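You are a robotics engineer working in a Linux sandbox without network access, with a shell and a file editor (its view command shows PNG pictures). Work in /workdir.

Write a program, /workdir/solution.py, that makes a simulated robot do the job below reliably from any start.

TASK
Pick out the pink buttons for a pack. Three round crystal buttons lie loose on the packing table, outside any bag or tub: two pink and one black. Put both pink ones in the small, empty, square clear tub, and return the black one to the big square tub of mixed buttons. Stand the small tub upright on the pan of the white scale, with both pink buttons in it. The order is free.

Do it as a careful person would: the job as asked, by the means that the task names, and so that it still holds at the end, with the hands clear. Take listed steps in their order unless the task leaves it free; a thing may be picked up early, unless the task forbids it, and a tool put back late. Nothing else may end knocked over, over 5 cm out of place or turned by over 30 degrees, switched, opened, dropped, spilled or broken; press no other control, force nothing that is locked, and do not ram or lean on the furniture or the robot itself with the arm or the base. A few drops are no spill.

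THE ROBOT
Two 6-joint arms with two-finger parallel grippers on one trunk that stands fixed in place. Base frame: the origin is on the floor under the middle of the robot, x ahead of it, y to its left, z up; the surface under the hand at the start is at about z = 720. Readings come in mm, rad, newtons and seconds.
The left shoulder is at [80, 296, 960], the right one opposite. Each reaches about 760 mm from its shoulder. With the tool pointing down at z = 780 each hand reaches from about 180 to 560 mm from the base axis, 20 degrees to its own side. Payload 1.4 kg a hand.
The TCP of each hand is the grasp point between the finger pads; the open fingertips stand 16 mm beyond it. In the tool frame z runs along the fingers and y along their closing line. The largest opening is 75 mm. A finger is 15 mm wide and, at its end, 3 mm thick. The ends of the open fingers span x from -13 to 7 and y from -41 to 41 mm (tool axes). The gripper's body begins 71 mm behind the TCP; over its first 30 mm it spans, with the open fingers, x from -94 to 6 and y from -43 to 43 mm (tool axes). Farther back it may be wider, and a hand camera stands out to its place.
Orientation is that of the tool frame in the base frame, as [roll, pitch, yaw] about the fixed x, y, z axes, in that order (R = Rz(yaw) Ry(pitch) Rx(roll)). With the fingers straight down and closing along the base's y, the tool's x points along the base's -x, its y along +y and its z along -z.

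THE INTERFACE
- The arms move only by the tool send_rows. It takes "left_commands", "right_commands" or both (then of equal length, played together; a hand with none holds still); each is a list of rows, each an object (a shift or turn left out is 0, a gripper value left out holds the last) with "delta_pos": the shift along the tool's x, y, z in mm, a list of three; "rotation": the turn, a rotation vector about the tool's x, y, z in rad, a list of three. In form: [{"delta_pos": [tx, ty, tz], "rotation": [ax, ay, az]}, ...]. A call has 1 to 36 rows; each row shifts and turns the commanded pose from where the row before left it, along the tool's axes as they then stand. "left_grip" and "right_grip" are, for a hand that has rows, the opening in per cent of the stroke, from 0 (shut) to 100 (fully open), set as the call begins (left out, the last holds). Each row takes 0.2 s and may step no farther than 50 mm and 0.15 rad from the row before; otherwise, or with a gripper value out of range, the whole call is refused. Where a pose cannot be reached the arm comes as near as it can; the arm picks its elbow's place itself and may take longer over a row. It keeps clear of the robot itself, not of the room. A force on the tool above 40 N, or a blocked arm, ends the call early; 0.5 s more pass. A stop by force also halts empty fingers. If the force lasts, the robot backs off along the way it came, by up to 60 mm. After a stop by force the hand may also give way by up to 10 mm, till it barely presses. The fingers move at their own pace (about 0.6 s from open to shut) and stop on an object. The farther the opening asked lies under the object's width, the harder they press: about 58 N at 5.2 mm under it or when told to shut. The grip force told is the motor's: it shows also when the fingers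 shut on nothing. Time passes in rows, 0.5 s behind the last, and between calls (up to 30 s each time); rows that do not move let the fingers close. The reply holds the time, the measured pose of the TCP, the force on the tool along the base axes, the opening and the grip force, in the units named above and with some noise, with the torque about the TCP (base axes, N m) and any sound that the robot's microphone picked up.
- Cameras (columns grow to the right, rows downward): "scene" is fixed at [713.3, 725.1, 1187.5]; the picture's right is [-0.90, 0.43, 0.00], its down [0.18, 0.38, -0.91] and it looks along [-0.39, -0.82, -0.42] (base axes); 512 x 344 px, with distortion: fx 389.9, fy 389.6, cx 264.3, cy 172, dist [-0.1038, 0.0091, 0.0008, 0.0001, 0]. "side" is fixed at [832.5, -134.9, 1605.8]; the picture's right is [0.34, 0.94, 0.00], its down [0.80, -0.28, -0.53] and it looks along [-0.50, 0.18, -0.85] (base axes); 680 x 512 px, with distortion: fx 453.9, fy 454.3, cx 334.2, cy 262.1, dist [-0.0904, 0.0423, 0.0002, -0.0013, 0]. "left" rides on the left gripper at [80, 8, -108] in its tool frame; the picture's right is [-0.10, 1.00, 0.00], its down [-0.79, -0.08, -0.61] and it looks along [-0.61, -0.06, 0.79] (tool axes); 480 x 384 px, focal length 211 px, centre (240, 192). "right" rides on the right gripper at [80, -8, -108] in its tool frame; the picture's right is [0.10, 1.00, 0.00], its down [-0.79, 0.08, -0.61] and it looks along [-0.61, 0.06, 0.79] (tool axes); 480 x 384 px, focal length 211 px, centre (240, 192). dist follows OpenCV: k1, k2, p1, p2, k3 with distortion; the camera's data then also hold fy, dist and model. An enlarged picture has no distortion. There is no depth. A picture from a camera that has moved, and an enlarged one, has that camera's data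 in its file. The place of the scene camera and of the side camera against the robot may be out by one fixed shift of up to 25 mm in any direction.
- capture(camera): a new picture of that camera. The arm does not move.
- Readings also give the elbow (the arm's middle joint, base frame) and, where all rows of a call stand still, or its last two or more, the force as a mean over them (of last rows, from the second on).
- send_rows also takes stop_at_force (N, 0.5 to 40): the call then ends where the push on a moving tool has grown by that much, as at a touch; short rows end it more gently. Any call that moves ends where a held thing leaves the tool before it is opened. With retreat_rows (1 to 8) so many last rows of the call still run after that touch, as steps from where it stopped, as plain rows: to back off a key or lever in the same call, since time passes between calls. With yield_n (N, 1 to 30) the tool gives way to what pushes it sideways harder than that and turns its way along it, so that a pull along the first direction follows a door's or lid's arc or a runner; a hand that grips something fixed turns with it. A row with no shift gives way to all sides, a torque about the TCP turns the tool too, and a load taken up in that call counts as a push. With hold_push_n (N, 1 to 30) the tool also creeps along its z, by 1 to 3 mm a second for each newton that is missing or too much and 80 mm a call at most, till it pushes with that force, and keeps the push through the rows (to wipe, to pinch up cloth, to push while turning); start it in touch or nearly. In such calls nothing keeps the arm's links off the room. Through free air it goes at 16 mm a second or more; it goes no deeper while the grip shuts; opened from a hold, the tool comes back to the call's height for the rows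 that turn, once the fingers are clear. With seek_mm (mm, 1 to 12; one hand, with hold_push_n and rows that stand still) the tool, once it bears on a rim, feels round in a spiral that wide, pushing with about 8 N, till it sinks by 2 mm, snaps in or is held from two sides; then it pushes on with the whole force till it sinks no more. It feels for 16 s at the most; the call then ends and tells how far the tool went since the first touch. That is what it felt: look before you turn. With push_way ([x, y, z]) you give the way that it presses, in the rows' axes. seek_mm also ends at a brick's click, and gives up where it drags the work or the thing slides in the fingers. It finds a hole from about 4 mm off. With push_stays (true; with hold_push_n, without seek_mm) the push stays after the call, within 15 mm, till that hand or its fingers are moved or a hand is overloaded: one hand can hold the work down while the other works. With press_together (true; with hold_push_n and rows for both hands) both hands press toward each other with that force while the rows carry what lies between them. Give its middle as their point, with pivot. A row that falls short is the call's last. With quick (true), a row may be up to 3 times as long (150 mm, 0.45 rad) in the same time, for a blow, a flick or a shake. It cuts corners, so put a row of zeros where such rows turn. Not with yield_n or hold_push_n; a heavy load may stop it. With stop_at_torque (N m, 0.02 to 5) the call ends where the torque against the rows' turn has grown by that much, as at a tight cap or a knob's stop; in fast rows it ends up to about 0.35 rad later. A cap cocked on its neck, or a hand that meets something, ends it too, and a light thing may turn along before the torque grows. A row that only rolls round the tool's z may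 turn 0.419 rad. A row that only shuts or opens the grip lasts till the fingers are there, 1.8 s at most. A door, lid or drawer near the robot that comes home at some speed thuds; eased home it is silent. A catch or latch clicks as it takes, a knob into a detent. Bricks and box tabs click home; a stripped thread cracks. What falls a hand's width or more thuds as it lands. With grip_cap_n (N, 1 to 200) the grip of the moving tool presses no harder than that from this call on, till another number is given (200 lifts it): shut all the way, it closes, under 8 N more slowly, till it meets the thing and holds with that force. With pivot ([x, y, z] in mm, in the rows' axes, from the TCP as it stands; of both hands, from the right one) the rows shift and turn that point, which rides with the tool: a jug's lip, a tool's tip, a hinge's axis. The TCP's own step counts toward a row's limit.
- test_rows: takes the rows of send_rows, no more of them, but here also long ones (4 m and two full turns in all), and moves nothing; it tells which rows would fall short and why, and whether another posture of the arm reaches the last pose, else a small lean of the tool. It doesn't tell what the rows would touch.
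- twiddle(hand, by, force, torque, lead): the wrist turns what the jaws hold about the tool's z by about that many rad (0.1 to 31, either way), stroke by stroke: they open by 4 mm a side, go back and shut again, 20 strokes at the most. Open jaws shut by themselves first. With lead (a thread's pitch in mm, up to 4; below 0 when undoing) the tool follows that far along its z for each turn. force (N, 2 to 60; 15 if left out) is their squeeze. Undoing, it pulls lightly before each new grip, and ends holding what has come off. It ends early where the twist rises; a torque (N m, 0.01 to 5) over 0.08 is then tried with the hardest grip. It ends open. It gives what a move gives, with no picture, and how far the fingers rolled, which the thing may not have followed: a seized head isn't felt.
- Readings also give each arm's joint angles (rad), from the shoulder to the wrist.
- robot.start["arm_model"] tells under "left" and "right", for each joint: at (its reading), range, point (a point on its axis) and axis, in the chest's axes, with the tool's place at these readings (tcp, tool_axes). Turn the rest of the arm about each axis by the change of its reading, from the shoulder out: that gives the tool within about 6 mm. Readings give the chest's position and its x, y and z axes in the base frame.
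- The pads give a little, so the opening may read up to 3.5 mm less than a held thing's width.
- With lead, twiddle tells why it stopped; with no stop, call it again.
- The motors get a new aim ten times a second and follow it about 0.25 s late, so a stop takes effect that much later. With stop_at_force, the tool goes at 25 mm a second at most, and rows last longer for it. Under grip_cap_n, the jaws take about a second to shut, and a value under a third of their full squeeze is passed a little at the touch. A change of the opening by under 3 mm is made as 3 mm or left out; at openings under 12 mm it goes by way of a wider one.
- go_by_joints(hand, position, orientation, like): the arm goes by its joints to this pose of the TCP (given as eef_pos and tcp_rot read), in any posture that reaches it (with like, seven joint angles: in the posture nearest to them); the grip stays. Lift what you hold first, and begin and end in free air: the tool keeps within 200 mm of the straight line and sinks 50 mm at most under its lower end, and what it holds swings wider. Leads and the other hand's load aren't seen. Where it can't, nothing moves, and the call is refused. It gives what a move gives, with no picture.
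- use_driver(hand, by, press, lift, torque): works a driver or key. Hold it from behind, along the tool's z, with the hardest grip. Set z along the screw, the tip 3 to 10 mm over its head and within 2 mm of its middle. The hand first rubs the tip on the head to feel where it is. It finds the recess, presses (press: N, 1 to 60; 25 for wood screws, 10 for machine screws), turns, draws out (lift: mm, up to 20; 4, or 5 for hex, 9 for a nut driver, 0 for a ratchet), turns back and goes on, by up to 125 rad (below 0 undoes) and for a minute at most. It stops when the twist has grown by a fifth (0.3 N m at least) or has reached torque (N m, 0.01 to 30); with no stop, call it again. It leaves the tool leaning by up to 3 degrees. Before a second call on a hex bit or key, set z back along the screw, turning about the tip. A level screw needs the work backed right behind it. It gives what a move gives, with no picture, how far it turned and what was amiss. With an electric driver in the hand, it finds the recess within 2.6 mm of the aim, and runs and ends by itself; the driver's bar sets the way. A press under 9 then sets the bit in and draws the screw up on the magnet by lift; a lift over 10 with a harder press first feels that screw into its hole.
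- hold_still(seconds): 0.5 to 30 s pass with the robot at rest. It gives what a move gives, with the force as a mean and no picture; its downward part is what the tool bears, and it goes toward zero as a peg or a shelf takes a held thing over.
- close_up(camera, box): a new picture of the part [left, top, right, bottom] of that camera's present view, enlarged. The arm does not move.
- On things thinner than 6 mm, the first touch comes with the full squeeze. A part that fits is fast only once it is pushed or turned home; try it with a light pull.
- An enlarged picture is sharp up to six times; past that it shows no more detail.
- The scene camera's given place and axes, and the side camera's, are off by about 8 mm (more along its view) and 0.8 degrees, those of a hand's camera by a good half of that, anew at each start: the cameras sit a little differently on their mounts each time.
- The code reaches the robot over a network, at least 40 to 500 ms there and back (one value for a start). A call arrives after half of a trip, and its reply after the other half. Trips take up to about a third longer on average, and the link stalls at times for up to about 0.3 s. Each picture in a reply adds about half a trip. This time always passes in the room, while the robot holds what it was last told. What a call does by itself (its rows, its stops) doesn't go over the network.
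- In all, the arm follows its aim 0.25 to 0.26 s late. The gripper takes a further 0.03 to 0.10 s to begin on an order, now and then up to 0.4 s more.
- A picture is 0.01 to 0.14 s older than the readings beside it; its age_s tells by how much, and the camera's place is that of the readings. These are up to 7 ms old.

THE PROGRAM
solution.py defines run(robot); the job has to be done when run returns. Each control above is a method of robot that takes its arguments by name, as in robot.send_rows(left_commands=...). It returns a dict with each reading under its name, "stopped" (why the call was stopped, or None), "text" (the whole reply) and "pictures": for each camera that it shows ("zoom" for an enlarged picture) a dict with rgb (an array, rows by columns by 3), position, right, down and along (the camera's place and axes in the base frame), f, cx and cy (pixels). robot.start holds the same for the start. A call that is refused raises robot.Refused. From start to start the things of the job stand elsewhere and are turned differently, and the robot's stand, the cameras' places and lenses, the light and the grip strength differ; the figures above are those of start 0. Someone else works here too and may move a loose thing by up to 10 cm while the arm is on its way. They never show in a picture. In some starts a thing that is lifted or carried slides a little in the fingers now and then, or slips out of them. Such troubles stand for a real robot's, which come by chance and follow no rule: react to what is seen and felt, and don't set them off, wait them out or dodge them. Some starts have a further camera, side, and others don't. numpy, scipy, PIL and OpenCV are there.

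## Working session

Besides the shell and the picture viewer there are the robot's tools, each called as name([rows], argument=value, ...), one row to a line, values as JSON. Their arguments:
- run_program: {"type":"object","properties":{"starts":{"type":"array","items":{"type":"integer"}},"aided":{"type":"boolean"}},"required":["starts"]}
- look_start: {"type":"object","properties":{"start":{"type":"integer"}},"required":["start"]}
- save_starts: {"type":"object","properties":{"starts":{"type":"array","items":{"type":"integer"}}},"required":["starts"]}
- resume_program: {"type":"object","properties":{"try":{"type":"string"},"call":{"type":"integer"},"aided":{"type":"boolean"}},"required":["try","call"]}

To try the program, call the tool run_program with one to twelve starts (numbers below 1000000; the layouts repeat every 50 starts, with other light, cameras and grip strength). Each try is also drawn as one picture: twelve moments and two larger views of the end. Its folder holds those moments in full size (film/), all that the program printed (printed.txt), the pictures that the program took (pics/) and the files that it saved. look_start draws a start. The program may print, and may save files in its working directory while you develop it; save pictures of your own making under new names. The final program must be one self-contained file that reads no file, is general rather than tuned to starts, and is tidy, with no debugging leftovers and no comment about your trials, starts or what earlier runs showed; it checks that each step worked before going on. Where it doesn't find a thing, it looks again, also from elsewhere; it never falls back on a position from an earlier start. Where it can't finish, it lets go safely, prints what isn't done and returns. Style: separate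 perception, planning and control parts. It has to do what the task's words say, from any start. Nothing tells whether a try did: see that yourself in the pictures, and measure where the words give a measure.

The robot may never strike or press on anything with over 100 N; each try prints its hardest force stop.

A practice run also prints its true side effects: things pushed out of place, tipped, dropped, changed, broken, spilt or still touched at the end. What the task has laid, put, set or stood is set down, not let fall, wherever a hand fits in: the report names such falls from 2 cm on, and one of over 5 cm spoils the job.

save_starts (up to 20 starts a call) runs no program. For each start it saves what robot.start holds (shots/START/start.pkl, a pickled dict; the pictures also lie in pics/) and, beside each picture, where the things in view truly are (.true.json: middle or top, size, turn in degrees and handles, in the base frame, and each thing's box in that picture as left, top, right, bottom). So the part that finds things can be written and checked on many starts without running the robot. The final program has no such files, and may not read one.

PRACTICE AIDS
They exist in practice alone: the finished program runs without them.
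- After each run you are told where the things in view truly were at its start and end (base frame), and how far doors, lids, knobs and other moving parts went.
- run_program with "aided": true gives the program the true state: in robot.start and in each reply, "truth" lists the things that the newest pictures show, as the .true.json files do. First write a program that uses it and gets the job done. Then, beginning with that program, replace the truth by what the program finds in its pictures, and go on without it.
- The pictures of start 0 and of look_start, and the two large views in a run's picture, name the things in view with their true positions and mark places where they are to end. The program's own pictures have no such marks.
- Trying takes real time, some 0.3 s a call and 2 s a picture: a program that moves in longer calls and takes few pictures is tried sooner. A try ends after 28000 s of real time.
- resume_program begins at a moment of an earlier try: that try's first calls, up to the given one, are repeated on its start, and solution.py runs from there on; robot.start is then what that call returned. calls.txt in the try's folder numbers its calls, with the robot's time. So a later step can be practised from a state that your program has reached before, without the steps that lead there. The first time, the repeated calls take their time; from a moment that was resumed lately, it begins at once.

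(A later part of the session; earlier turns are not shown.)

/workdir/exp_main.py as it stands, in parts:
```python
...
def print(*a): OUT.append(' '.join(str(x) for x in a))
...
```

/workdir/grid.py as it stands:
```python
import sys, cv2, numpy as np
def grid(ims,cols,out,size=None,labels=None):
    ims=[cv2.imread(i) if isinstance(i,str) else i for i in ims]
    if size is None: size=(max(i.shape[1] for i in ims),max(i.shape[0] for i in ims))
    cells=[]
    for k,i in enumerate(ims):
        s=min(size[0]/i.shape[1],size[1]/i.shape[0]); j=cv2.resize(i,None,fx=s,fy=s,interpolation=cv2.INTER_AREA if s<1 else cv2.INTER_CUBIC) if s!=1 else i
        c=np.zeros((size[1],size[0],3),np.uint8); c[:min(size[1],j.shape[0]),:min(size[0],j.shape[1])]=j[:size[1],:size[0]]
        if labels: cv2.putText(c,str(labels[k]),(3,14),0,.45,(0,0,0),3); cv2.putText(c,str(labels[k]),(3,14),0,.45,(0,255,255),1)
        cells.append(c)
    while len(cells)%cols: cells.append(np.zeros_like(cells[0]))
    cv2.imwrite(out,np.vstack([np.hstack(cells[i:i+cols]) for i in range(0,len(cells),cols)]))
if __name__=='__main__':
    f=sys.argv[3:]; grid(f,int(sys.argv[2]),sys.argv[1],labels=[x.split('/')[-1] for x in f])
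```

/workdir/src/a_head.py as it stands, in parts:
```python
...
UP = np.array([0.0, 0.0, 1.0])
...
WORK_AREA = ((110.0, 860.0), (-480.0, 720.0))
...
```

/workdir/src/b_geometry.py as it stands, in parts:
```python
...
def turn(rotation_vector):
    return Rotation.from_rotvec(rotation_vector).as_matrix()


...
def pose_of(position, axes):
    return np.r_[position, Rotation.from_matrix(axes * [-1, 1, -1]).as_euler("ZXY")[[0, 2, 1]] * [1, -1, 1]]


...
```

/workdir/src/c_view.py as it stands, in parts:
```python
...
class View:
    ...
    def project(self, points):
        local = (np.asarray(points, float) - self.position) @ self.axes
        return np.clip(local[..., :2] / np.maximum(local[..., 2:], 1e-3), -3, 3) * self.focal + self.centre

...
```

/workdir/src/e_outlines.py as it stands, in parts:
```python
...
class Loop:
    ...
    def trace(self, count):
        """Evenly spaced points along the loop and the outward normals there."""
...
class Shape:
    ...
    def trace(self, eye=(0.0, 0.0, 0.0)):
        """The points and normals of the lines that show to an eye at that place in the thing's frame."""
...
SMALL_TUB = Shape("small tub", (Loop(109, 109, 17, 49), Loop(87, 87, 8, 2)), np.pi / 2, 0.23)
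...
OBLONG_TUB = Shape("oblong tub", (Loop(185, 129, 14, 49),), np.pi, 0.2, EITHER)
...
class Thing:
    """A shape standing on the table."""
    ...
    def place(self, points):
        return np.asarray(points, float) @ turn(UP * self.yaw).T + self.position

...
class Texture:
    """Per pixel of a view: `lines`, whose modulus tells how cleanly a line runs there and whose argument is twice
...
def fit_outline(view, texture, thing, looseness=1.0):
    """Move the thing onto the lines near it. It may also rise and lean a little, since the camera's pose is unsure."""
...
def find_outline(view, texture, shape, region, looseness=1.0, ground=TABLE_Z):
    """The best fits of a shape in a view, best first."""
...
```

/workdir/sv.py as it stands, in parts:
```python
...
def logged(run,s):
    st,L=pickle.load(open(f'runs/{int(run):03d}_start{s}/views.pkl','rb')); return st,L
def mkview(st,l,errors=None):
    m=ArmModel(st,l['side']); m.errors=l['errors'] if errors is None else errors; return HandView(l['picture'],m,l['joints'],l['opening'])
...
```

```bash
cd /workdir && cat > lg.sh <<'E'
#!/bin/sh
# lg.sh run start [pattern]
grep -v '  go' /workdir/runs/$(printf %03d $1)_start$2/out.txt | grep -E "${3:-.}" | sed 's/  */ /g; s/\[ /[/g; s/ \]/]/g' | cut -c1-210
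E
chmod +x lg.sh; for s in 0 2 36 33; do echo "== $s"; ./lg.sh 12 $s 'survey|straddle|set_down|SETB|stood|lifted|weighed|False at|TEXT|end|asked=\[0'; done
```

```text
== 0
[50] survey 0scale=[574. -173. 1. 5.] 1small tub=[297. 107. 82. 7.] 2big tub=[552. 88. 8. 9.] 3oblong tub=[383. -407. 1. 1.] 4pink=[469. 259. 0. 8.] 5pink=[322. -55. 0. 8.] 6black=[611. 251. 0. 3.]
[69] straddle corner=[-6.1 -0. 2.3] floor=722.25 ahead=4.83 aside=-0.21 window=[-0.3 12.] size=0.98 score=0.84 angles=[-0.2 -0.3 0.]
[70] grip side=l asked=[0.] width=13.00
[87] set_down corner=[15. 4.9 6.7] opening=12.60
[111] straddle corner=[-5.4 -3.9 2.9] floor=722.85 ahead=4.27 aside=0.18 window=[-0.3 12.] size=0.94 score=0.92 angles=[0. -0.1 0.]
[112] grip side=r asked=[0.] width=13.30
[129] set_down corner=[-14.9 13.1 6.5] opening=13.00
[155] straddle corner=[-2.8 -0.3 -0.3] floor=719.73 ahead=3.20 aside=0.02 window=[-0.8 7.6] size=0.90 score=0.81 angles=[0.1 0.1 0.]
[156] grip side=l asked=[0.] width=13.00
[181] set_down corner=[-38. 36.1 5.7] opening=13.00
[203] lifted opening=2.50
[224] stood off=[0.8 0.3 -2.9 0. -0. -0.]
[230] weighed at=[20.7 -1.5 18.] places=[[-7. 5. 5.] [15.8 -4.8 5.]]
[231] end real=653.73
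== 2
[50] survey 0scale=[497. -181. 0. 4.] 1small tub=[255. 133. 33. 6.] 2big tub=[597. 67. 2. 7.] 3pink=[388. -28. 0. 8.] 4pink=[373. 343. 0. 4.] 5black=[553. 346. 0. 3.]
[66] straddle corner=[-3.6 -2.7 8.2] floor=728.18 ahead=-1.33 aside=0.73 window=[-0.4 12.] size=0.96 score=0.89 angles=[-0.1 0.5 -0.]
[70] straddle corner=[-10.2 -7.4 8.4] floor=728.18 ahead=7.92 aside=0.60 window=[-0.3 12.] size=0.98 score=0.85 angles=[0. -0.3 -0.2]
[71] grip side=r asked=[0.] width=12.70
[87] set_down corner=[-26.8 -4.4 13.1] opening=12.40
[111] straddle corner=[-6.1 -1.1 2.] floor=721.98 ahead=3.70 aside=0.72 window=[-0.3 12.] size=0.98 score=0.84 angles=[-0.2 -0.1 -0.]
[112] grip side=l asked=[0.] width=13.00
[129] set_down corner=[11.4 15.9 4.7] opening=13.00
[152] straddle corner=[-4.3 -0.4 2.1] floor=722.12 ahead=4.12 aside=-0.91 window=[-0.4 12.] size=0.92 score=0.86 angles=[0.1 0.2 0.1]
[153] grip side=l asked=[0.] width=13.00
[175] set_down corner=[-35.8 35.3 4.6] opening=12.70
[200] lifted opening=2.40
[215] stood off=[-0.1 -1.4 -4. -0. -0. -0.]
[221] weighed at=[13.7 3.9 18.] places=[[-17.2 12.5 5.] [15.5 28.9 5.]]
[222] end real=587.43
== 36
[50] survey 0scale=[563. -187. -0. 4.] 1small tub=[329. 77. 44. 7.] 2big tub=[659. 66. 168. 6.] 3oblong tub=[607. 541. 93. 2.] 4pink=[410. -64. 0. 8.] 5pink=[506. 303. 0. 5.] 6black=[683. 214. 0. 4.]
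[67] straddle corner=[-3.9 -3. 6.8] floor=726.83 ahead=-0.83 aside=-0.30 window=[-0.4 12.] size=0.96 score=0.93 angles=[-0. 0.1 -0.1]
[71] straddle corner=[-8.7 -6.9 6.8] floor=726.78 ahead=5.77 aside=-0.19 window=[-0.4 12.] size=0.98 score=0.90 angles=[-0.1 0.1 0.1]
[72] grip side=r asked=[0.] width=13.00
[88] set_down corner=[-16.7 12. 8.1] opening=13.00
[112] straddle corner=[-3.7 -1.2 4.3] floor=724.29 ahead=1.40 aside=1.40 window=[-0.4 12.] size=0.94 score=0.88 angles=[-0.1 0.4 0.1]
[115] straddle corner=[-9.1 0.9 4.4] floor=724.29 ahead=7.80 aside=0.18 window=[-0.3 12.] size=0.94 score=0.86 angles=[0.1 -0.1 0.1]
[116] grip side=l asked=[0.] width=13.00
[132] set_down corner=[13.2 15.7 5.8] opening=13.00
[157] straddle corner=[1.1 0. 0.5] floor=720.53 ahead=-2.99 aside=-0.25 window=[-2. 3.2] size=0.92 score=0.74 angles=[-0.1 0.2 0.1]
[160] straddle corner=[-4.6 3.4 0.7] floor=720.53 ahead=4.85 aside=1.21 window=[-1.9 3.2] size=0.94 score=0.69 angles=[0.2 -0.2 0.1]
[164] straddle corner=[0.5 1.9 14.9] floor=720.53 ahead=-1.39 aside=0.15 window=[-2. 3.2] size=0.96 score=0.83 angles=[-0. 0. 0.1]
[177] straddle corner=[-2.9 2.1 -0.4] floor=719.61 ahead=4.00 aside=-0.60 window=[-1.9 3.2] size=0.94 score=0.70 angles=[-0.2 -0.3 -0.]
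[181] straddle corner=[0.7 0.7 6.6] floor=719.61 ahead=1.71 aside=-1.82 window=[-1.9 3.2] size=0.96 score=0.77 angles=[0. -0.1 0.4]
[182] grip side=l asked=[0.] width=0.00
[182] SETBACK why=the fingers missed the black button
[203] lifted opening=2.50
[219] stood off=[1.4 -0.3 -1.1 -0. 0. 0.]
[226] weighed at=[15.7 1.9 18.] places=[[-9.3 37.7 5.] [13.7 34.8 5.]]
[227] end real=585.61
== 33
[50] survey 0scale=[448. -183. -0. 5.] 1small tub=[206. 164. 75. 4.] 2big tub=[538. 69. 173. 8.] 3oblong tub=[209. -240. 90. 1.] 4pink=[186. -123. 0. 6.] 5pink=[515. 199. 0. 3.] 6black=[570. 223. 0. 4.]
[55] sight view=16 thing=pink ok=False at=[186.1 -122.8 720.] moved=[0. 0. 0.] turned=0.00
[71] straddle corner=[-0.7 0.7 10.4] floor=730.41 ahead=-1.56 aside=-0.10 window=[-4.5 3.9] size=0.94 score=0.95 angles=[-0. -0.8 0.4]
[72] grip side=l asked=[0.] width=13.20
[90] set_down corner=[27.7 1.7 6.5] opening=9.20
[113] straddle corner=[0.9 3.2 2.6] floor=722.58 ahead=-4.94 aside=-0.67 window=[-6.8 2.9] size=0.94 score=0.87 angles=[0.2 -0.2 0.1]
[119] straddle corner=[0.5 -0.8 3.1] floor=722.58 ahead=-2.92 aside=1.23 window=[-6.8 2.8] size=0.96 score=0.88 angles=[0. -0.1 -0.3]
[120] grip side=l asked=[0.] width=12.90
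[139] set_down corner=[15.3 -21.9 4.3] opening=12.70
[164] straddle corner=[-5.5 1. 0.4] floor=720.43 ahead=4.11 aside=-0.64 window=[-0.6 10.9] size=0.92 score=0.83 angles=[0. -0.1 -0.]
[165] grip side=l asked=[0.] width=12.70
[187] set_down corner=[37. -33.6 3.8] opening=12.70
[213] lifted opening=2.50
[231] stood off=[0.7 0.5 -8.1 0. 0. 0.]
[238] weighed at=[16.9 5.2 18.] places=[[12.2 19.7 5.] [9.1 -22.5 5.]]
[239] end real=760.07
```

```bash
cd /workdir && python - <<'E'
from sv import *
for s in(36,33):
    st,L=logged(12,s); print(len(L))
E
n=$(python -c "
from sv import *
print(len(logged(12,36)[1]))"); python sv.py 12 36 $((n-7)) $((n-6)) $((n-5)) $((n-4)) $((n-3)) $((n-2)) $((n-11)) $((n-10)) $((n-12))
```

```text
44
41
```

View /workdir/v/a.png

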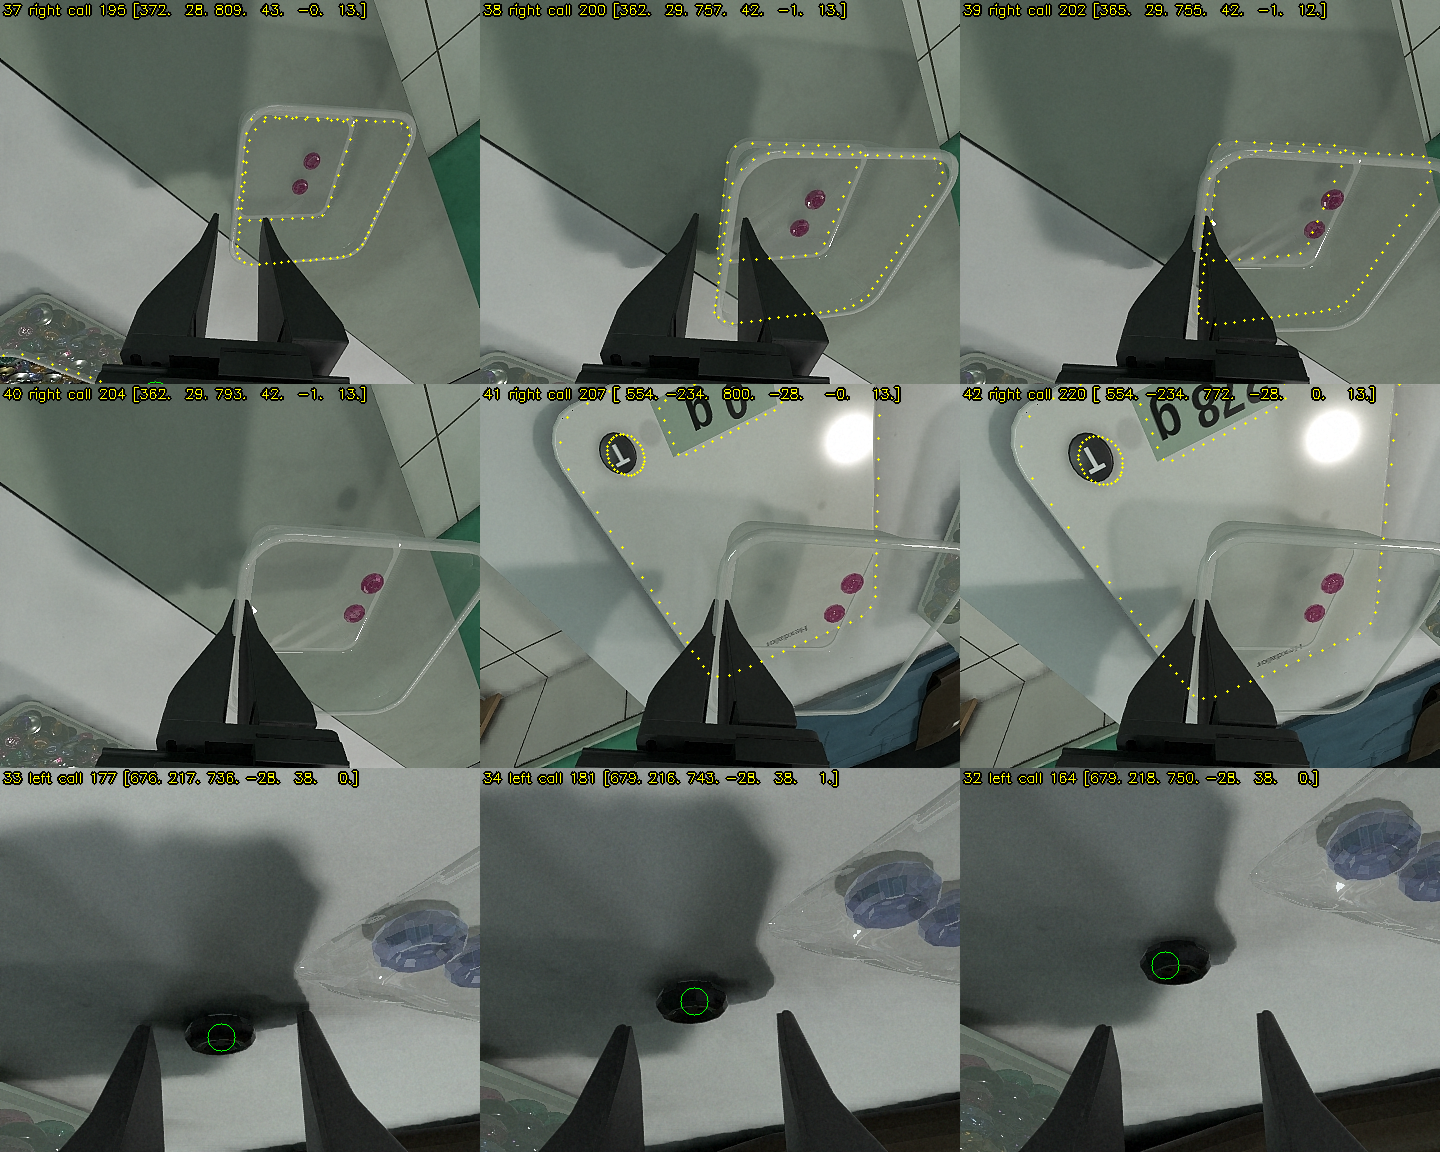

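```bash
cd /workdir && cat > t21.py <<'E'
from sv import *
from scipy.optimize import minimize
import dataclasses
def fit6(v,th):
    t=Texture(v); model,normals=th.shape.trace()
    def pts(c): return (th.place(model)-th.position-UP*40)@turn(c[3:]/100).T+th.position+UP*40+c[:3]
    def cost(c,L):
        P=pts(c); px=v.project(P); tg=v.project(P+np.cross(UP,normals)@turn(UP*th.yaw).T)-px; ac=tg[:,::-1]*[1,-1]/np.linalg.norm(tg,axis=1,keepdims=True)
        s=map_coordinates(L,px.T[::-1],order=1)*((ac@[1,-1j])**2); return -np.maximum(s.real,0).mean()
    best=[]
    rs=np.random.RandomState(0)
    for k in range(12):
        c=rs.randn(6)*[2,2,2,6,6,2]
        for b in(4,2,1):
            L=cv2.GaussianBlur(t.lines.real,(0,0),b)+1j*cv2.GaussianBlur(t.lines.imag,(0,0),b)
            r=minimize(cost,c,args=(L,),method='Nelder-Mead',options=dict(initial_simplex=np.vstack([c,c+np.eye(6)*b]),maxiter=400)); c=r.x
        best.append((r.fun,c))
    return min(best,key=lambda a:a[0])
for s in(0,2,36,33):
    st,L=logged(12,s); n=len(L); o=f'{s}'
    th=Thing(SMALL_TUB,*L[n-6]['things']['small tub'])
    for k in(n-6,n-5):
        v=mkview(st,L[k]); f,c=fit6(v,th); p=pose_of(v.tcp,v.tool); R=turn(UP*p[3])
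        o+=f' | {f:.2f} shift {c[:3]@R} roll/pitch/yaw {np.degrees(c[3:]/100)@R} tool {np.degrees(p[4:])}'
    print(o)
E
python t21.py; awk -F'[][]' '$2>=146 && $2<=182' runs/012_start36/out.txt | grep -E 'go|lower' | sed 's/  */ /g; s/side=l n=1//; s/\[ /[/g' | awk '{print $1,$2,$3,$4,$5,$9,$10,$11,$12,$14}'
```

```text
0 | -0.69 shift [ 2.8 -2.6  0. ] roll/pitch/yaw [-1.7 -0.  -2. ] tool [ -0.6 -13.2] | -0.52 shift [  7.7   8.  -14.4] roll/pitch/yaw [-32.2   1.4   1.5] tool [ -0.7 -13.5]
2 | -0.78 shift [-7.8 -2.2  5.6] roll/pitch/yaw [ 1.7 -0.1  0.7] tool [-0.  12.8] | -0.65 shift [-4.9  0.6  3.1] roll/pitch/yaw [13.6 -4.7  0.6] tool [ 0.  12.6]
36 | -0.75 shift [-1.5  0.5  3.9] roll/pitch/yaw [1.3 2.  2. ] tool [-0.5 12.5] | -0.60 shift [ 1.2 -3.8  5.2] roll/pitch/yaw [10.5  1.2  0.3] tool [-0.5 12.4]
33 | -0.76 shift [-6.3 -2.4  7.9] roll/pitch/yaw [1.5 1.1 1.2] tool [ 7.8 13. ] | -0.59 shift [-6.3 -2.8 15.3] roll/pitch/yaw [ 9.5 -1.9 -0.2] tool [ 7.7 13. ]
[146] go to=[677.9 214.7 753.9 ] d=3.91 miss_before=[-1.7 -0.1 -0.3
[147] go to=[677.9 214.7 750.3 ] d=3.51 miss_before=[-0.2 -0.2 0.1
[148] go to=[677.9 214.7 746.3 ] d=3.56 miss_before=[-0.6 -0.3 -0.3
[149] go to=[677.9 214.7 743.9 ] d=3.53 miss_before=[0.1 -0.5 0.
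[150] go to=[677.9 214.7 742. ] d=3.77 miss_before=[1.4 -0.3 0.2
[151] go to=[677.9 214.7 736.1 ] d=4.05 miss_before=[-0.4 2. 0.1
[152] go to=[677.9 214.7 733.9 ] d=3.68 miss_before=[-0.9 -0.7 -0.1
[153] go to=[677.9 214.7 733.5 ] d=3.87 miss_before=[1.5 -0.8 -0.1
[154] go to=[677.9 214.7 733.3 ] d=3.88 miss_before=[1.6 -0.6 -0.1
[156] lower touched=True off=[1.6 -0.3 0.1]    
[157] go to=[679.5 214.4 746.4 d=9.00 miss_before=[1.6 -0.3 4.2 0.2
[158] go to=[676.3 215.9 736.5 ] d=2.02 miss_before=[-3.4 0.6 0.
[159] lower touched=False off=[-2.4 1.9 0.1]    
[160] go to=[673.9 217.8 746.6 d=9.00 miss_before=[-2.4 1.9 1.2 -0.2
[161] go to=[678.2 216.9 736.5 ] d=9.29 miss_before=[-4.3 0.8 0.
[163] lower touched=True off=[0.8 -0.7 0.1]    
[164] go to=[678.9 216.2 760.8 d=9.00 miss_before=[0.8 -0.7 15.3 0.
[165] go to=[677.3 217.3 762.9 ] d=5.52 miss_before=[2.2 -0.7 -0.
[166] go to=[677.3 217.3 760.8 ] d=3.50 miss_before=[-0. 0.2 -0.2
[167] go to=[677.3 217.3 763.7 ] d=3.90 miss_before=[1.1 -1.3 -0.1
[168] go to=[677.3 217.3 761. ] d=3.84 miss_before=[1.3 0.9 0.1
[169] go to=[677.3 217.3 758. ] d=4.08 miss_before=[-0.8 -1.9 -0.
[170] go to=[677.3 217.3 754.2 ] d=3.64 miss_before=[0.8 0.6 0.1
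[171] go to=[677.3 217.3 750.6 ] d=3.72 miss_before=[-0.4 1.2 0.1
[172] go to=[677.3 217.3 745.8 ] d=3.72 miss_before=[0.1 -1.2 -0.1
[173] go to=[677.3 217.3 742.5 ] d=3.74 miss_before=[0.4 1.3 0.2
[174] go to=[677.3 217.3 741.3 ] d=3.87 miss_before=[0.2 -1.7 -0.3
[175] go to=[677.3 217.3 738.5 ] d=4.04 miss_before=[1.5 1.3 0.4
[176] lower touched=False off=[-1.6 -0.9 -0. ]   
[177] go to=[675.6 216.5 745.6 ] d=9.00 miss_before=[-1.6 -0.9 -0.2
[178] go to=[678.2 214.3 735.5 ] d=5.29 miss_before=[-1.1 0.2 -0.1
[180] lower touched=True off=[0.8 0.7 0.4]    
```

```bash
cd /workdir && cat > t22.py <<'E'
from sv import *
from grid import grid
import dataclasses
ims=[];lab=[]
for s,x in((0,602),(2,552),(36,602),(33,502)):
    st,L=logged(12,s); err=[l for l in L if l['side']=='left'][-1]['errors']
    for l in [l for l in L if l['side']=='left' and l['picture']['rgb'].shape[1]>900][4:7]:
        v=mkview(st,l,err); t=Texture(v); im=v.rgb[...,::-1].copy()
        M=find_outline(v,t,OBLONG_TUB,WORK_AREA,.7); m=fit_outline(v,t,Thing(OBLONG_TUB,np.array([x,542.,720]),np.radians(93)),.7)
        if m:
            for p in m.pixels: cv2.circle(im,(int(p[0]),int(p[1])),2,(0,0,255),-1)
        if l is not [l for l in L if l['side']=='left' and l['picture']['rgb'].shape[1]>900][4]: ims.append(im); lab.append(f'{m and round(m.score,2)} | '+' '.join(f'{m.score:.2f}{m.thing.position[:2].round()}' for m in M[:3]))
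grid(ims,2,'v/a.png',size=(720,288),labels=lab)
E
python t22.py
```

```text
(no output)
```

View /workdir/v/a.png

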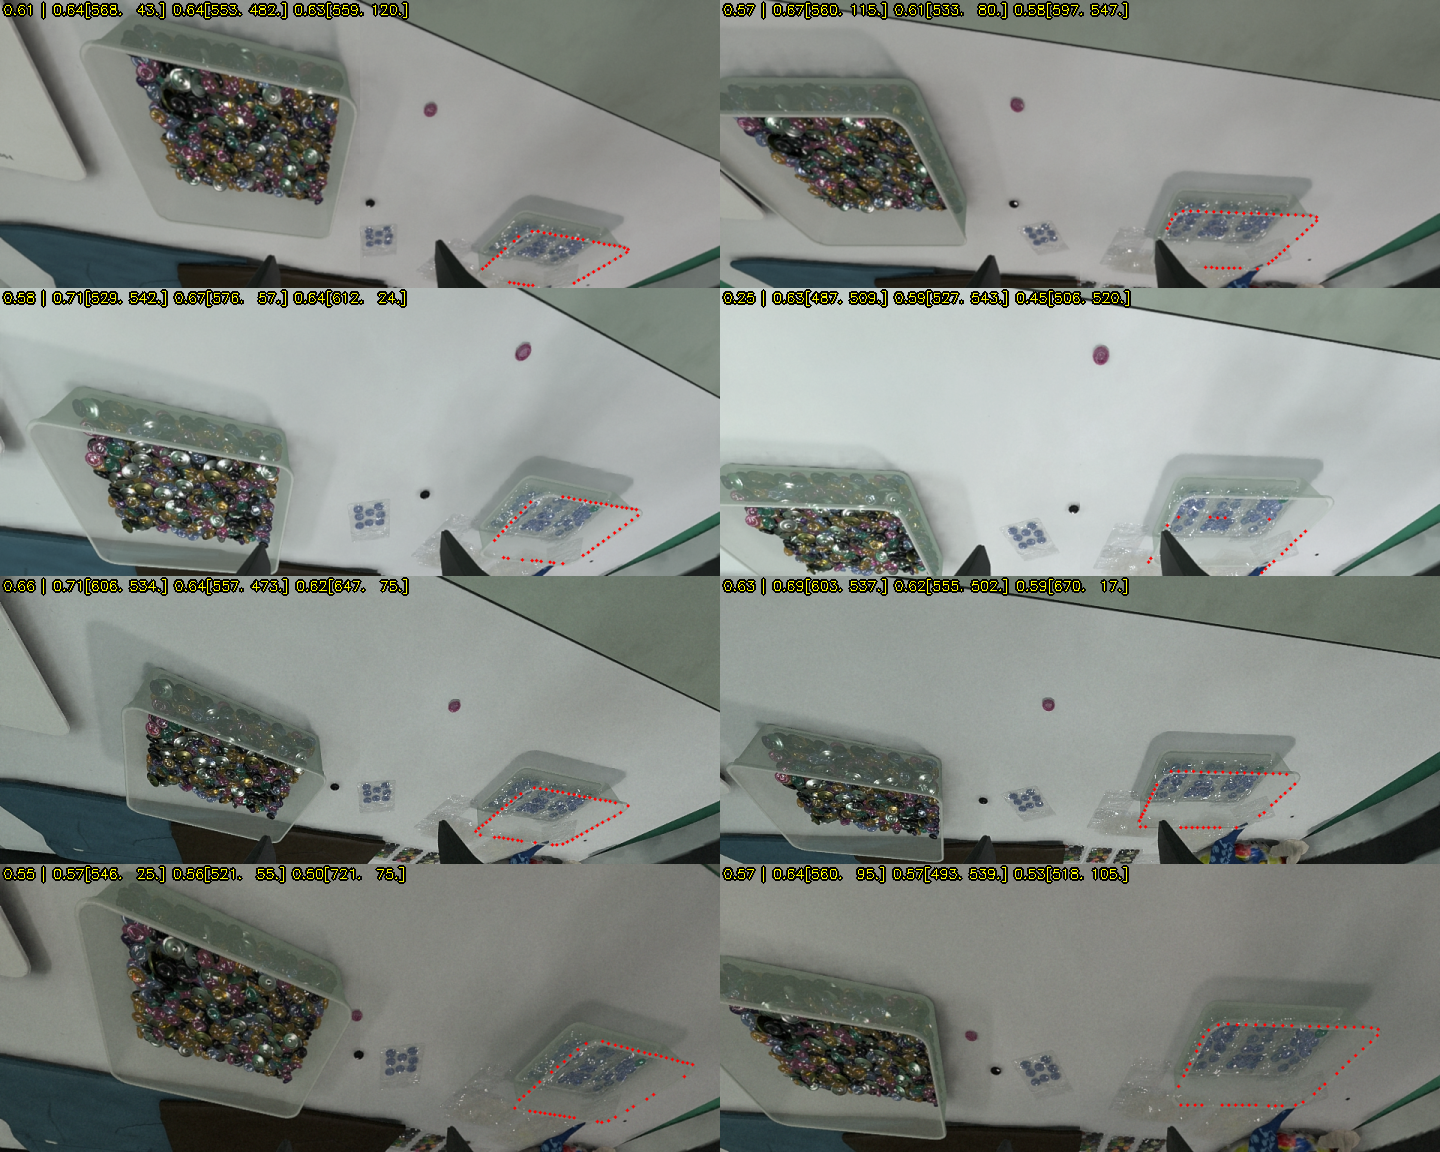

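```bash
cd /workdir && ls && wc -l src/*.py && cat build.sh dbg.py lg.sh && cat src/a_head.py src/b_geometry.py src/c_view.py
```

```text
__pycache__
build.sh
cal1.py
cal2.py
dbg.py
dev.py
exp_lib.py
exp_main.py
exp_probe.py
exp_survey.py
grid.py
lg.sh
obs0.pkl
obs3.pkl
obs6.pkl
pics
pnp.py
runs
shots
solution.py
src
src_ctx2
start0
sv.py
t1.py
t10.py
t11.py
t12.py
t13.py
t14.py
t15.py
t16.py
t17.py
t18.py
t19.py
t2.py
t20.py
t20b.py
t21.py
t22.py
t3.py
t4.py
t5.py
t6.py
t7.py
t8.py
t9.py
truth.py
v
   25 src/a_head.py
  154 src/b_geometry.py
  112 src/c_view.py
  124 src/d_buttons.py
  226 src/e_outlines.py
  178 src/f_world.py
  168 src/g_plan.py
  107 src/m_arm.py
  224 src/n_job.py
 1318 total
#!/bin/sh
cd /workdir; if [ "$1" = final ]; then cat src/[a-z]_*.py | grep -v '^ *NOTE(' > solution.py; else cat src/[a-z]_*.py dbg.py > solution.py; fi; python -m py_compile solution.py && wc -l solution.py


# ---- development wrapper
import pickle, traceback, time as _time
np.set_printoptions(precision=1, suppress=True, linewidth=200)
OUT, VIEWS, CALLS, TRUTH = [], [], [0], {}
def _fmt(v):
    if isinstance(v, (float, np.floating)): return f'{v:.2f}'
    if isinstance(v, tuple): return str(np.array(v))
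    return str(v).replace('\n', '')
def NOTE(tag, **kw): OUT.append(f'[{CALLS[0]}] {tag} ' + ' '.join(f'{k}={_fmt(v)}' for k, v in kw.items()))
def _deg(p): return np.r_[p[:3], np.degrees(p[3:])]
def _wrap(cls, name, after):
    old = getattr(cls, name)
    def new(self, *a, **k):
        r = old(self, *a, **k); after(self, r, *a, **k); return r
    setattr(cls, name, new)
def _view(arm, v, picture):
    VIEWS.append(dict(side=arm.side, picture=picture, joints=arm.joints, opening=arm.opening, errors=arm.model.errors.copy(), call=CALLS[0],
                      things={t.shape.name: (t.position.copy(), t.yaw) for t in list(arm.plan.world.things.values())},
                      buttons=[(b.shape.name, b.position.copy()) for b in arm.plan.world.buttons], truth=dict(TRUTH)))
    v.number = len(VIEWS) - 1
_wrap(Arm, 'view', _view)
_go = Arm.go
def _go2(self, path, stride=32.0, within=None):
    z = self.pose
    NOTE('  go', side=self.side[0], n=len(path), to=_deg(path[-1]), d=np.linalg.norm((path[-1] - z)[:3]), miss_before=_deg(z - getattr(self, '_last', z)))
    self._last = path[-1]
    _go(self, path, stride, within)
Arm.go = _go2
_wrap(Arm, 'grip', lambda arm, r, *a, **k: NOTE('grip', side=arm.side[0], asked=a, width=arm.opening))
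_wrap(Arm, 'lower', lambda arm, r, goal: NOTE('lower', touched=r, off=_deg(arm.pose - goal)))
_sight = World.sight
def _sight2(self, view, thing, *a, **k):
    p, y = thing.position.copy(), thing.yaw; r = _sight(self, view, thing, *a, **k)
    NOTE('sight', view=view.number, thing=thing.shape.name, ok=r, at=thing.position, moved=thing.position - p, turned=np.degrees(thing.yaw - y)); return r
World.sight = _sight2
_wrap(World, 'take_survey', lambda w, r, *a, **k: NOTE('survey', **{f'{i}{t.shape.name}': np.r_[t.position[:2], np.degrees(t.yaw), sum(m.thing is t for m in w.matches)].round() for i, t in enumerate([*w.things.values(), *w.buttons])}))
TIPS = {}
_wrap(World, 'add_fingertips', lambda w, r, view, pixels: TIPS.update({view.model.side: (view.number, pixels)}))
_init = Setback.__init__
def _init2(self, *a): NOTE('SETBACK', why=a[0]); _init(self, *a)
Setback.__init__ = _init2
class _Robot:
    def __init__(self, r): self._r = r
    def __getattr__(self, n):
        f = getattr(self._r, n)
        if n not in ('send_rows', 'close_up', 'capture', 'test_rows', 'hold_still'): return f
        def g(**k):
            r = f(**k); CALLS[0] += 1
            for t in r.get('truth') or []:
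                if t['name'] != 'lilac crystal button': TRUTH[t['name'] + (str(t['centre']) if t['name'] == 'crystal button' else '')] = (CALLS[0], t)
            if n == 'send_rows' and ('fall' in r['text'] or 'sound' in r['text']): NOTE('TEXT', text=[l for l in r['text'].split('\n') if 'fall' in l or 'sound' in l])
            return r
        return g
_run = run
def run(robot):
    t = _time.time()
    try: _run(_Robot(robot))
    except Exception: OUT.append(traceback.format_exc()); print(traceback.format_exc()[-300:])
    finally:
        NOTE('end', real=_time.time() - t)
        open('out.txt', 'w').write('\n'.join(OUT) + '\n'); pickle.dump((dict(robot.start, tips=TIPS), VIEWS), open('views.pkl', 'wb'))
#!/bin/sh
# lg.sh run start [pattern]
grep -v '  go' /workdir/runs/$(printf %03d $1)_start$2/out.txt | grep -E "${3:-.}" | sed 's/  */ /g; s/\[ /[/g; s/ \]/]/g' | cut -c1-210
"""Put the two loose pink buttons in the small tub, stand it on the scale, and return the black button.

Lengths are in mm and angles in rad. The file has four parts: geometry, perception, planning and control.
"""
import itertools
from dataclasses import dataclass, replace

import cv2
import numpy as np
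from scipy.ndimage import gaussian_filter1d, map_coordinates
from scipy.spatial.transform import Rotation

TABLE_Z = 720.0
BUTTON_RADIUS, BUTTON_HEIGHT = 7.0, 5.0
BUTTON_Z = TABLE_Z + BUTTON_HEIGHT / 2
FULL_OPENING = 75.0
UP = np.array([0.0, 0.0, 1.0])
SIDES = {"left": 1.0, "right": -1.0}
WORK_AREA = ((110.0, 860.0), (-480.0, 720.0))

# The end of a finger in the tool frame: its corner on the camera's side, and the corner opposite.
TOE = np.array([7.0, 0.0, 16.0])
HEEL = np.array([-5.0, 0.0, 16.0])


# ======================================================================================================
# Geometry
# ======================================================================================================

def turn(rotation_vector):
    return Rotation.from_rotvec(rotation_vector).as_matrix()


def rotation_between(source, target):
    """The rotation vector, in the base frame, that turns the axes `source` into `target`."""
    return Rotation.from_matrix(target @ np.swapaxes(source, -1, -2)).as_rotvec()


def heading(angle):
    return np.stack([np.cos(angle), np.sin(angle), np.zeros_like(angle)], axis=-1)


def wrap(angle, period=2 * np.pi):
    return (angle + period / 2) % period - period / 2


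def at_height(point, z):
    return np.array([point[0], point[1], z], float)


def flat_distance(a, b):
    return float(np.hypot(a[0] - b[0], a[1] - b[1]))


def apply(axes, vectors):
    return (axes @ np.asarray(vectors, float)[..., None])[..., 0]


# A pose is [x, y, z, yaw, tilt, roll]. At zero angles the fingers point down and the camera is behind them;
# yaw turns the hand to the left, tilt swings the fingers forward and roll swings them to the left.

def tool_axes(angles):
    angles = np.asarray(angles, float)
    euler = angles.reshape(-1, 3)[:, [0, 2, 1]] * [1, 1, -1]
    return Rotation.from_euler("ZXY", euler).as_matrix().reshape(*angles.shape, 3) * [-1, 1, -1]


def pose_of(position, axes):
    return np.r_[position, Rotation.from_matrix(axes * [-1, 1, -1]).as_euler("ZXY")[[0, 2, 1]] * [1, -1, 1]]


def pose_with(tool_point, place, angles):
    """The pose, with these angles, that brings a point of the tool to that place."""
    return np.concatenate([place - apply(tool_axes(angles), tool_point), angles], axis=-1)


def carried(pose, tool_points):
    """Where points that ride with the tool are at that pose."""
    return tool_points @ np.swapaxes(tool_axes(pose[..., 3:]), -1, -2) + pose[..., None, :3]


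def lowest_corner(pose):
    return min(carried(pose, np.array([TOE, HEEL])), key=lambda corner: corner[2])


def raised(pose, rise):
    return pose + np.multiply.outer(rise, np.eye(6)[2])


def withdrawn(pose, z):
    """The pose drawn back along the fingers until the TCP is at height z."""
    fingers = tool_axes(pose[..., 3:])[..., 2]
    shift = fingers * ((z - pose[..., 2]) / fingers[..., 2])[..., None]
    return np.concatenate([pose[..., :3] + shift, pose[..., 3:]], axis=-1)


def subdivided(path, stride):
    """The path in steps of at most `stride`; a turn counts as its arc at 360 mm."""
    poses = [path[0]]
    for start, end in zip(path, path[1:]):
        length = max(np.linalg.norm((end - start)[:3]), 360 * np.linalg.norm((end - start)[3:]))
        poses.extend(np.linspace(start, end, int(length / stride) + 2)[1:])
    return np.array(poses)


def picture_pose(picture):
    axes = np.array([picture["right"], picture["down"], picture["along"]], float).T
    return np.array(picture["position"], float), Rotation.from_matrix(axes).as_matrix()


def tool_reading(reply, side):
    return np.array(reply[f"{side}_eef_pos"], float), Rotation.from_euler("xyz", reply[f"{side}_tcp_rot"]).as_matrix()


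class ArmModel:
    """One arm's joints and camera, and the errors by which its readings differ from where it truly is.

    The errors are offsets of the six joints, shifts of the shoulder, the tool and the camera, and a turn of the camera.
    """
    ERROR_SPREAD = np.repeat([0.015, 0.015, 0.02, 0.04, 0.04, 0.04, 4.0, 5.0, 4.5, 0.008], [1] * 6 + [3] * 4)

    def __init__(self, start, side):
        model, chest = start["arm_model"][side], np.array(start["chest position"], float)
        self.side = side
        self.used = [j for j, axis in enumerate(model["axis"]) if np.any(axis)]
        axes = np.array(model["axis"], float)[self.used]
        self.axes = axes / np.linalg.norm(axes, axis=1, keepdims=True)
        self.points = np.array(model["point"], float)[self.used] + chest
        self.home = np.array(model["at"], float)[self.used]
        self.limits = np.array(model["range"], float)[self.used]
        self.home_tcp = np.array(model["tcp"], float) + chest
        self.home_axes = Rotation.from_matrix(np.array(model["tool_axes"]).T).as_matrix()
        (tcp, tool), (lens, camera) = tool_reading(start, side), picture_pose(start["pictures"][side])
        self.mount_position, self.mount_axes = (lens - tcp) @ tool, tool.T @ camera
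        self.errors = np.zeros(len(self.ERROR_SPREAD))

    def forward(self, joints):
        """For rows of joint angles: the TCP, the tool's axes, and each joint's axis and a point on it."""
        rotation, shift = np.eye(3)[None], np.zeros((len(joints), 3))
        axes, points = np.zeros((2, len(joints), 6, 3))
        for j in range(6):
            axes[:, j], points[:, j] = rotation @ self.axes[j], rotation @ self.points[j] + shift
            rotation = rotation @ turn(np.outer(joints[:, j] - self.home[j], self.axes[j]))
            shift = points[:, j] - rotation @ self.points[j]
        return rotation @ self.home_tcp + shift, rotation @ self.home_axes, axes, points

    def true_tool(self, joints, tcp, axes):
        """The true poses of the tool for rows of readings."""
        read_tcp, read_axes, _, _ = self.forward(joints)
        true_tcp, true_axes, _, _ = self.forward(joints + self.errors[:6])
        rotation = true_axes @ read_axes.transpose(0, 2, 1)
        return true_tcp + apply(rotation, tcp - read_tcp + axes @ self.errors[9:12]) + self.errors[6:9], rotation @ axes

    def camera(self, tcp, axes):
        """The true pose of the camera for a true pose of the tool."""
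        return tcp + axes @ (self.mount_position + self.errors[12:15]), axes @ self.mount_axes @ turn(self.errors[15:])

    def bearing(self, point):
        return np.arctan2(point[..., 1] - self.points[0, 1], point[..., 0] - self.points[0, 0])

    def inverse(self, poses):
        """For rows of true poses: the joint readings, and how far they stay from their limits (below 0: out of reach)."""
        axes = tool_axes(poses[:, 3:])
        positions = poses[:, :3] - self.errors[6:9] - axes @ self.errors[9:12]
        low, high = self.limits.T
        joints = np.tile([0.0, 0.5, 1.6, 0.8, np.pi / 2, 0.0], (len(positions), 1))
        joints[:, 0] = self.bearing(positions) * self.axes[0, 2]
        joints[:, 5] = -wrap(poses[:, 3] - self.bearing(positions)) * self.axes[0, 2]
        for _ in range(16):
            tcp, tool, joint_axes, points = self.forward(joints + self.errors[:6])
            error = np.hstack([positions - tcp, 200 * rotation_between(tool, axes)])
            jacobian = np.concatenate([np.cross(joint_axes, tcp[:, None] - points), 200 * joint_axes], axis=2)
            step = np.linalg.solve(jacobian @ jacobian.transpose(0, 2, 1) + 25 * np.eye(6), jacobian @ error[..., None])
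            joints = np.clip(joints + np.clip(step[..., 0], -0.4, 0.4), low, high)
        room = np.minimum(joints - low, high - joints)
        room[:, 2] = np.minimum(room[:, 2], joints[:, 2] - low[2] - 0.48)  # the elbow keeps a bend
        return joints, np.where(np.linalg.norm(error, axis=1) < 1.0, room.min(axis=1), -1.0)


# ======================================================================================================
# Perception
# ======================================================================================================

class View:
    """A picture and the pose of the camera that took it."""

    def __init__(self, picture):
        self.rgb = picture["rgb"]
        self.focal = np.array([picture["f"], picture.get("fy", picture["f"])], float)
        self.centre = np.array([picture["cx"], picture["cy"]], float) - 0.5
        self.position, self.axes = picture_pose(picture)
        self.free = np.ones(self.rgb.shape[:2], np.uint8)

    def project(self, points):
        local = (np.asarray(points, float) - self.position) @ self.axes
        return np.clip(local[..., :2] / np.maximum(local[..., 2:], 1e-3), -3, 3) * self.focal + self.centre

    def point_at(self, pixel, z):
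        ray = self.axes @ np.append((np.asarray(pixel) - self.centre) / self.focal, 1.0)
        return self.position + ray * (z - self.position[2]) / ray[2]

    def pixel_size(self, point):
        """The width on the table, across the line of sight, of one pixel at that point."""
        return max((point - self.position) @ self.axes[:, 2], 1.0) / self.focal[0]

    def sees(self, points):
        column, row = np.rint(self.project(points)).astype(int).T
        height, width = self.free.shape
        inside = (column >= 0) & (column < width) & (row >= 0) & (row < height)
        return inside & (self.free[row.clip(0, height - 1), column.clip(0, width - 1)] > 0)


class HandView(View):
    """A picture from a hand's camera, with the arm's readings at that moment and the gripper masked out."""

    def __init__(self, picture, model, joints, opening):
        super().__init__(picture)
        self.model, self.opening = model, opening
        tool = self.axes @ model.mount_axes.T
        self.reading = joints, self.position - tool @ model.mount_position, tool
        self.locate()

    def locate(self):
        """Take up the newest estimate of the arm's errors."""
        self.tcp, self.tool = (rows[0] for rows in self.model.true_tool(*(part[None] for part in self.reading)))
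        self.position, self.axes = self.model.camera(self.tcp, self.tool)
        self.free[:] = 1
        fingers = [part * [1, sign, 1] for sign in (-1, 1) for part in finger_parts(self.opening)]
        for part in fingers + [np.array(list(itertools.product((-94, 14), (-70, 70), (-62, -101))), float)]:
            hull = cv2.convexHull(np.rint(self.project(part @ self.tool.T + self.tcp)).astype(np.int32))
            cv2.fillConvexPoly(self.free, hull, 0)
            cv2.polylines(self.free, [hull], True, 0, int(0.04 * self.focal[0]))


def find_fingertips(pictures):
    """The pixels of the two toes, from like pictures over different backgrounds, or None."""
    greys = [cv2.GaussianBlur(picture["rgb"].astype(np.float32).mean(axis=2), (0, 0), 1.0) for picture in pictures]
    brightest = np.max([grey / np.percentile(grey, 85) for grey in greys], axis=0)
    dark = cv2.morphologyEx((brightest < 0.55).astype(np.uint8), cv2.MORPH_OPEN, np.ones((3, 3), np.uint8))
    labels = cv2.connectedComponents(dark)[1]
    tips = []
    for label in np.unique(labels[-3]):
        rows, columns = np.nonzero(labels == label)
        if label and len(rows) > 1500:
            tips.append((columns[rows < rows.min() + 4].mean(), rows.min() - 0.5))
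    return np.array(sorted(tips)) if len(tips) == 2 else None


def finger_parts(opening):
    """The finger on the tool's +y side, as the corners of two convex parts."""
    def section(z, back, thickness):
        return [(x, opening / 2 + y, z) for x in (7.0, back) for y in (0.0, thickness)]
    return [np.array(section(16, -5, 3) + section(-8, -23, 8)),
            np.array(section(-8, -23, 8) + section(-62, -94, 26))]


class Plan:
    """A view redrawn from above as if all it shows lay at height z; rows run along x and columns along y."""

    def __init__(self, view, region, z, step):
        (x0, x1), (y0, y1) = region
        self.origin, self.step, self.z = np.array([x0, y0], float), step, z
        x, y = np.meshgrid(np.arange(x0, x1, step), np.arange(y0, y1, step), indexing="ij")
        self.points = np.dstack([x, y, np.full_like(x, z)])
        self.pixels = view.project(self.points).astype(np.float32)
        self.rgb = self.sample(view.rgb)
        self.valid = cv2.remap(view.free, self.pixels, None, cv2.INTER_NEAREST) > 0

    def sample(self, image):
        return cv2.remap(image, self.pixels, None, cv2.INTER_LINEAR, borderMode=cv2.BORDER_REPLICATE)

    def point(self, row, column):
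        return np.append(self.origin + self.step * np.array([row, column]), self.z)


def around(point, radius):
    return (point[0] - radius, point[0] + radius), (point[1] - radius, point[1] + radius)


def log_image(rgb):
    return np.log(rgb.astype(np.float32) + 6.0)


def stitch(left, right):
    """Two enlarged pictures of neighbouring boxes as one, with their exposures matched at the seam."""
    seam_left, seam_right = left["rgb"][:, -2:].mean(axis=1) + 1, right["rgb"][:, :2].mean(axis=1) + 1
    gain = np.sqrt(np.median(seam_left / seam_right, axis=0))
    rgb = np.hstack([left["rgb"] / gain, right["rgb"] * gain]).clip(0, 255).astype(np.uint8)
    return dict(left, rgb=rgb)
```

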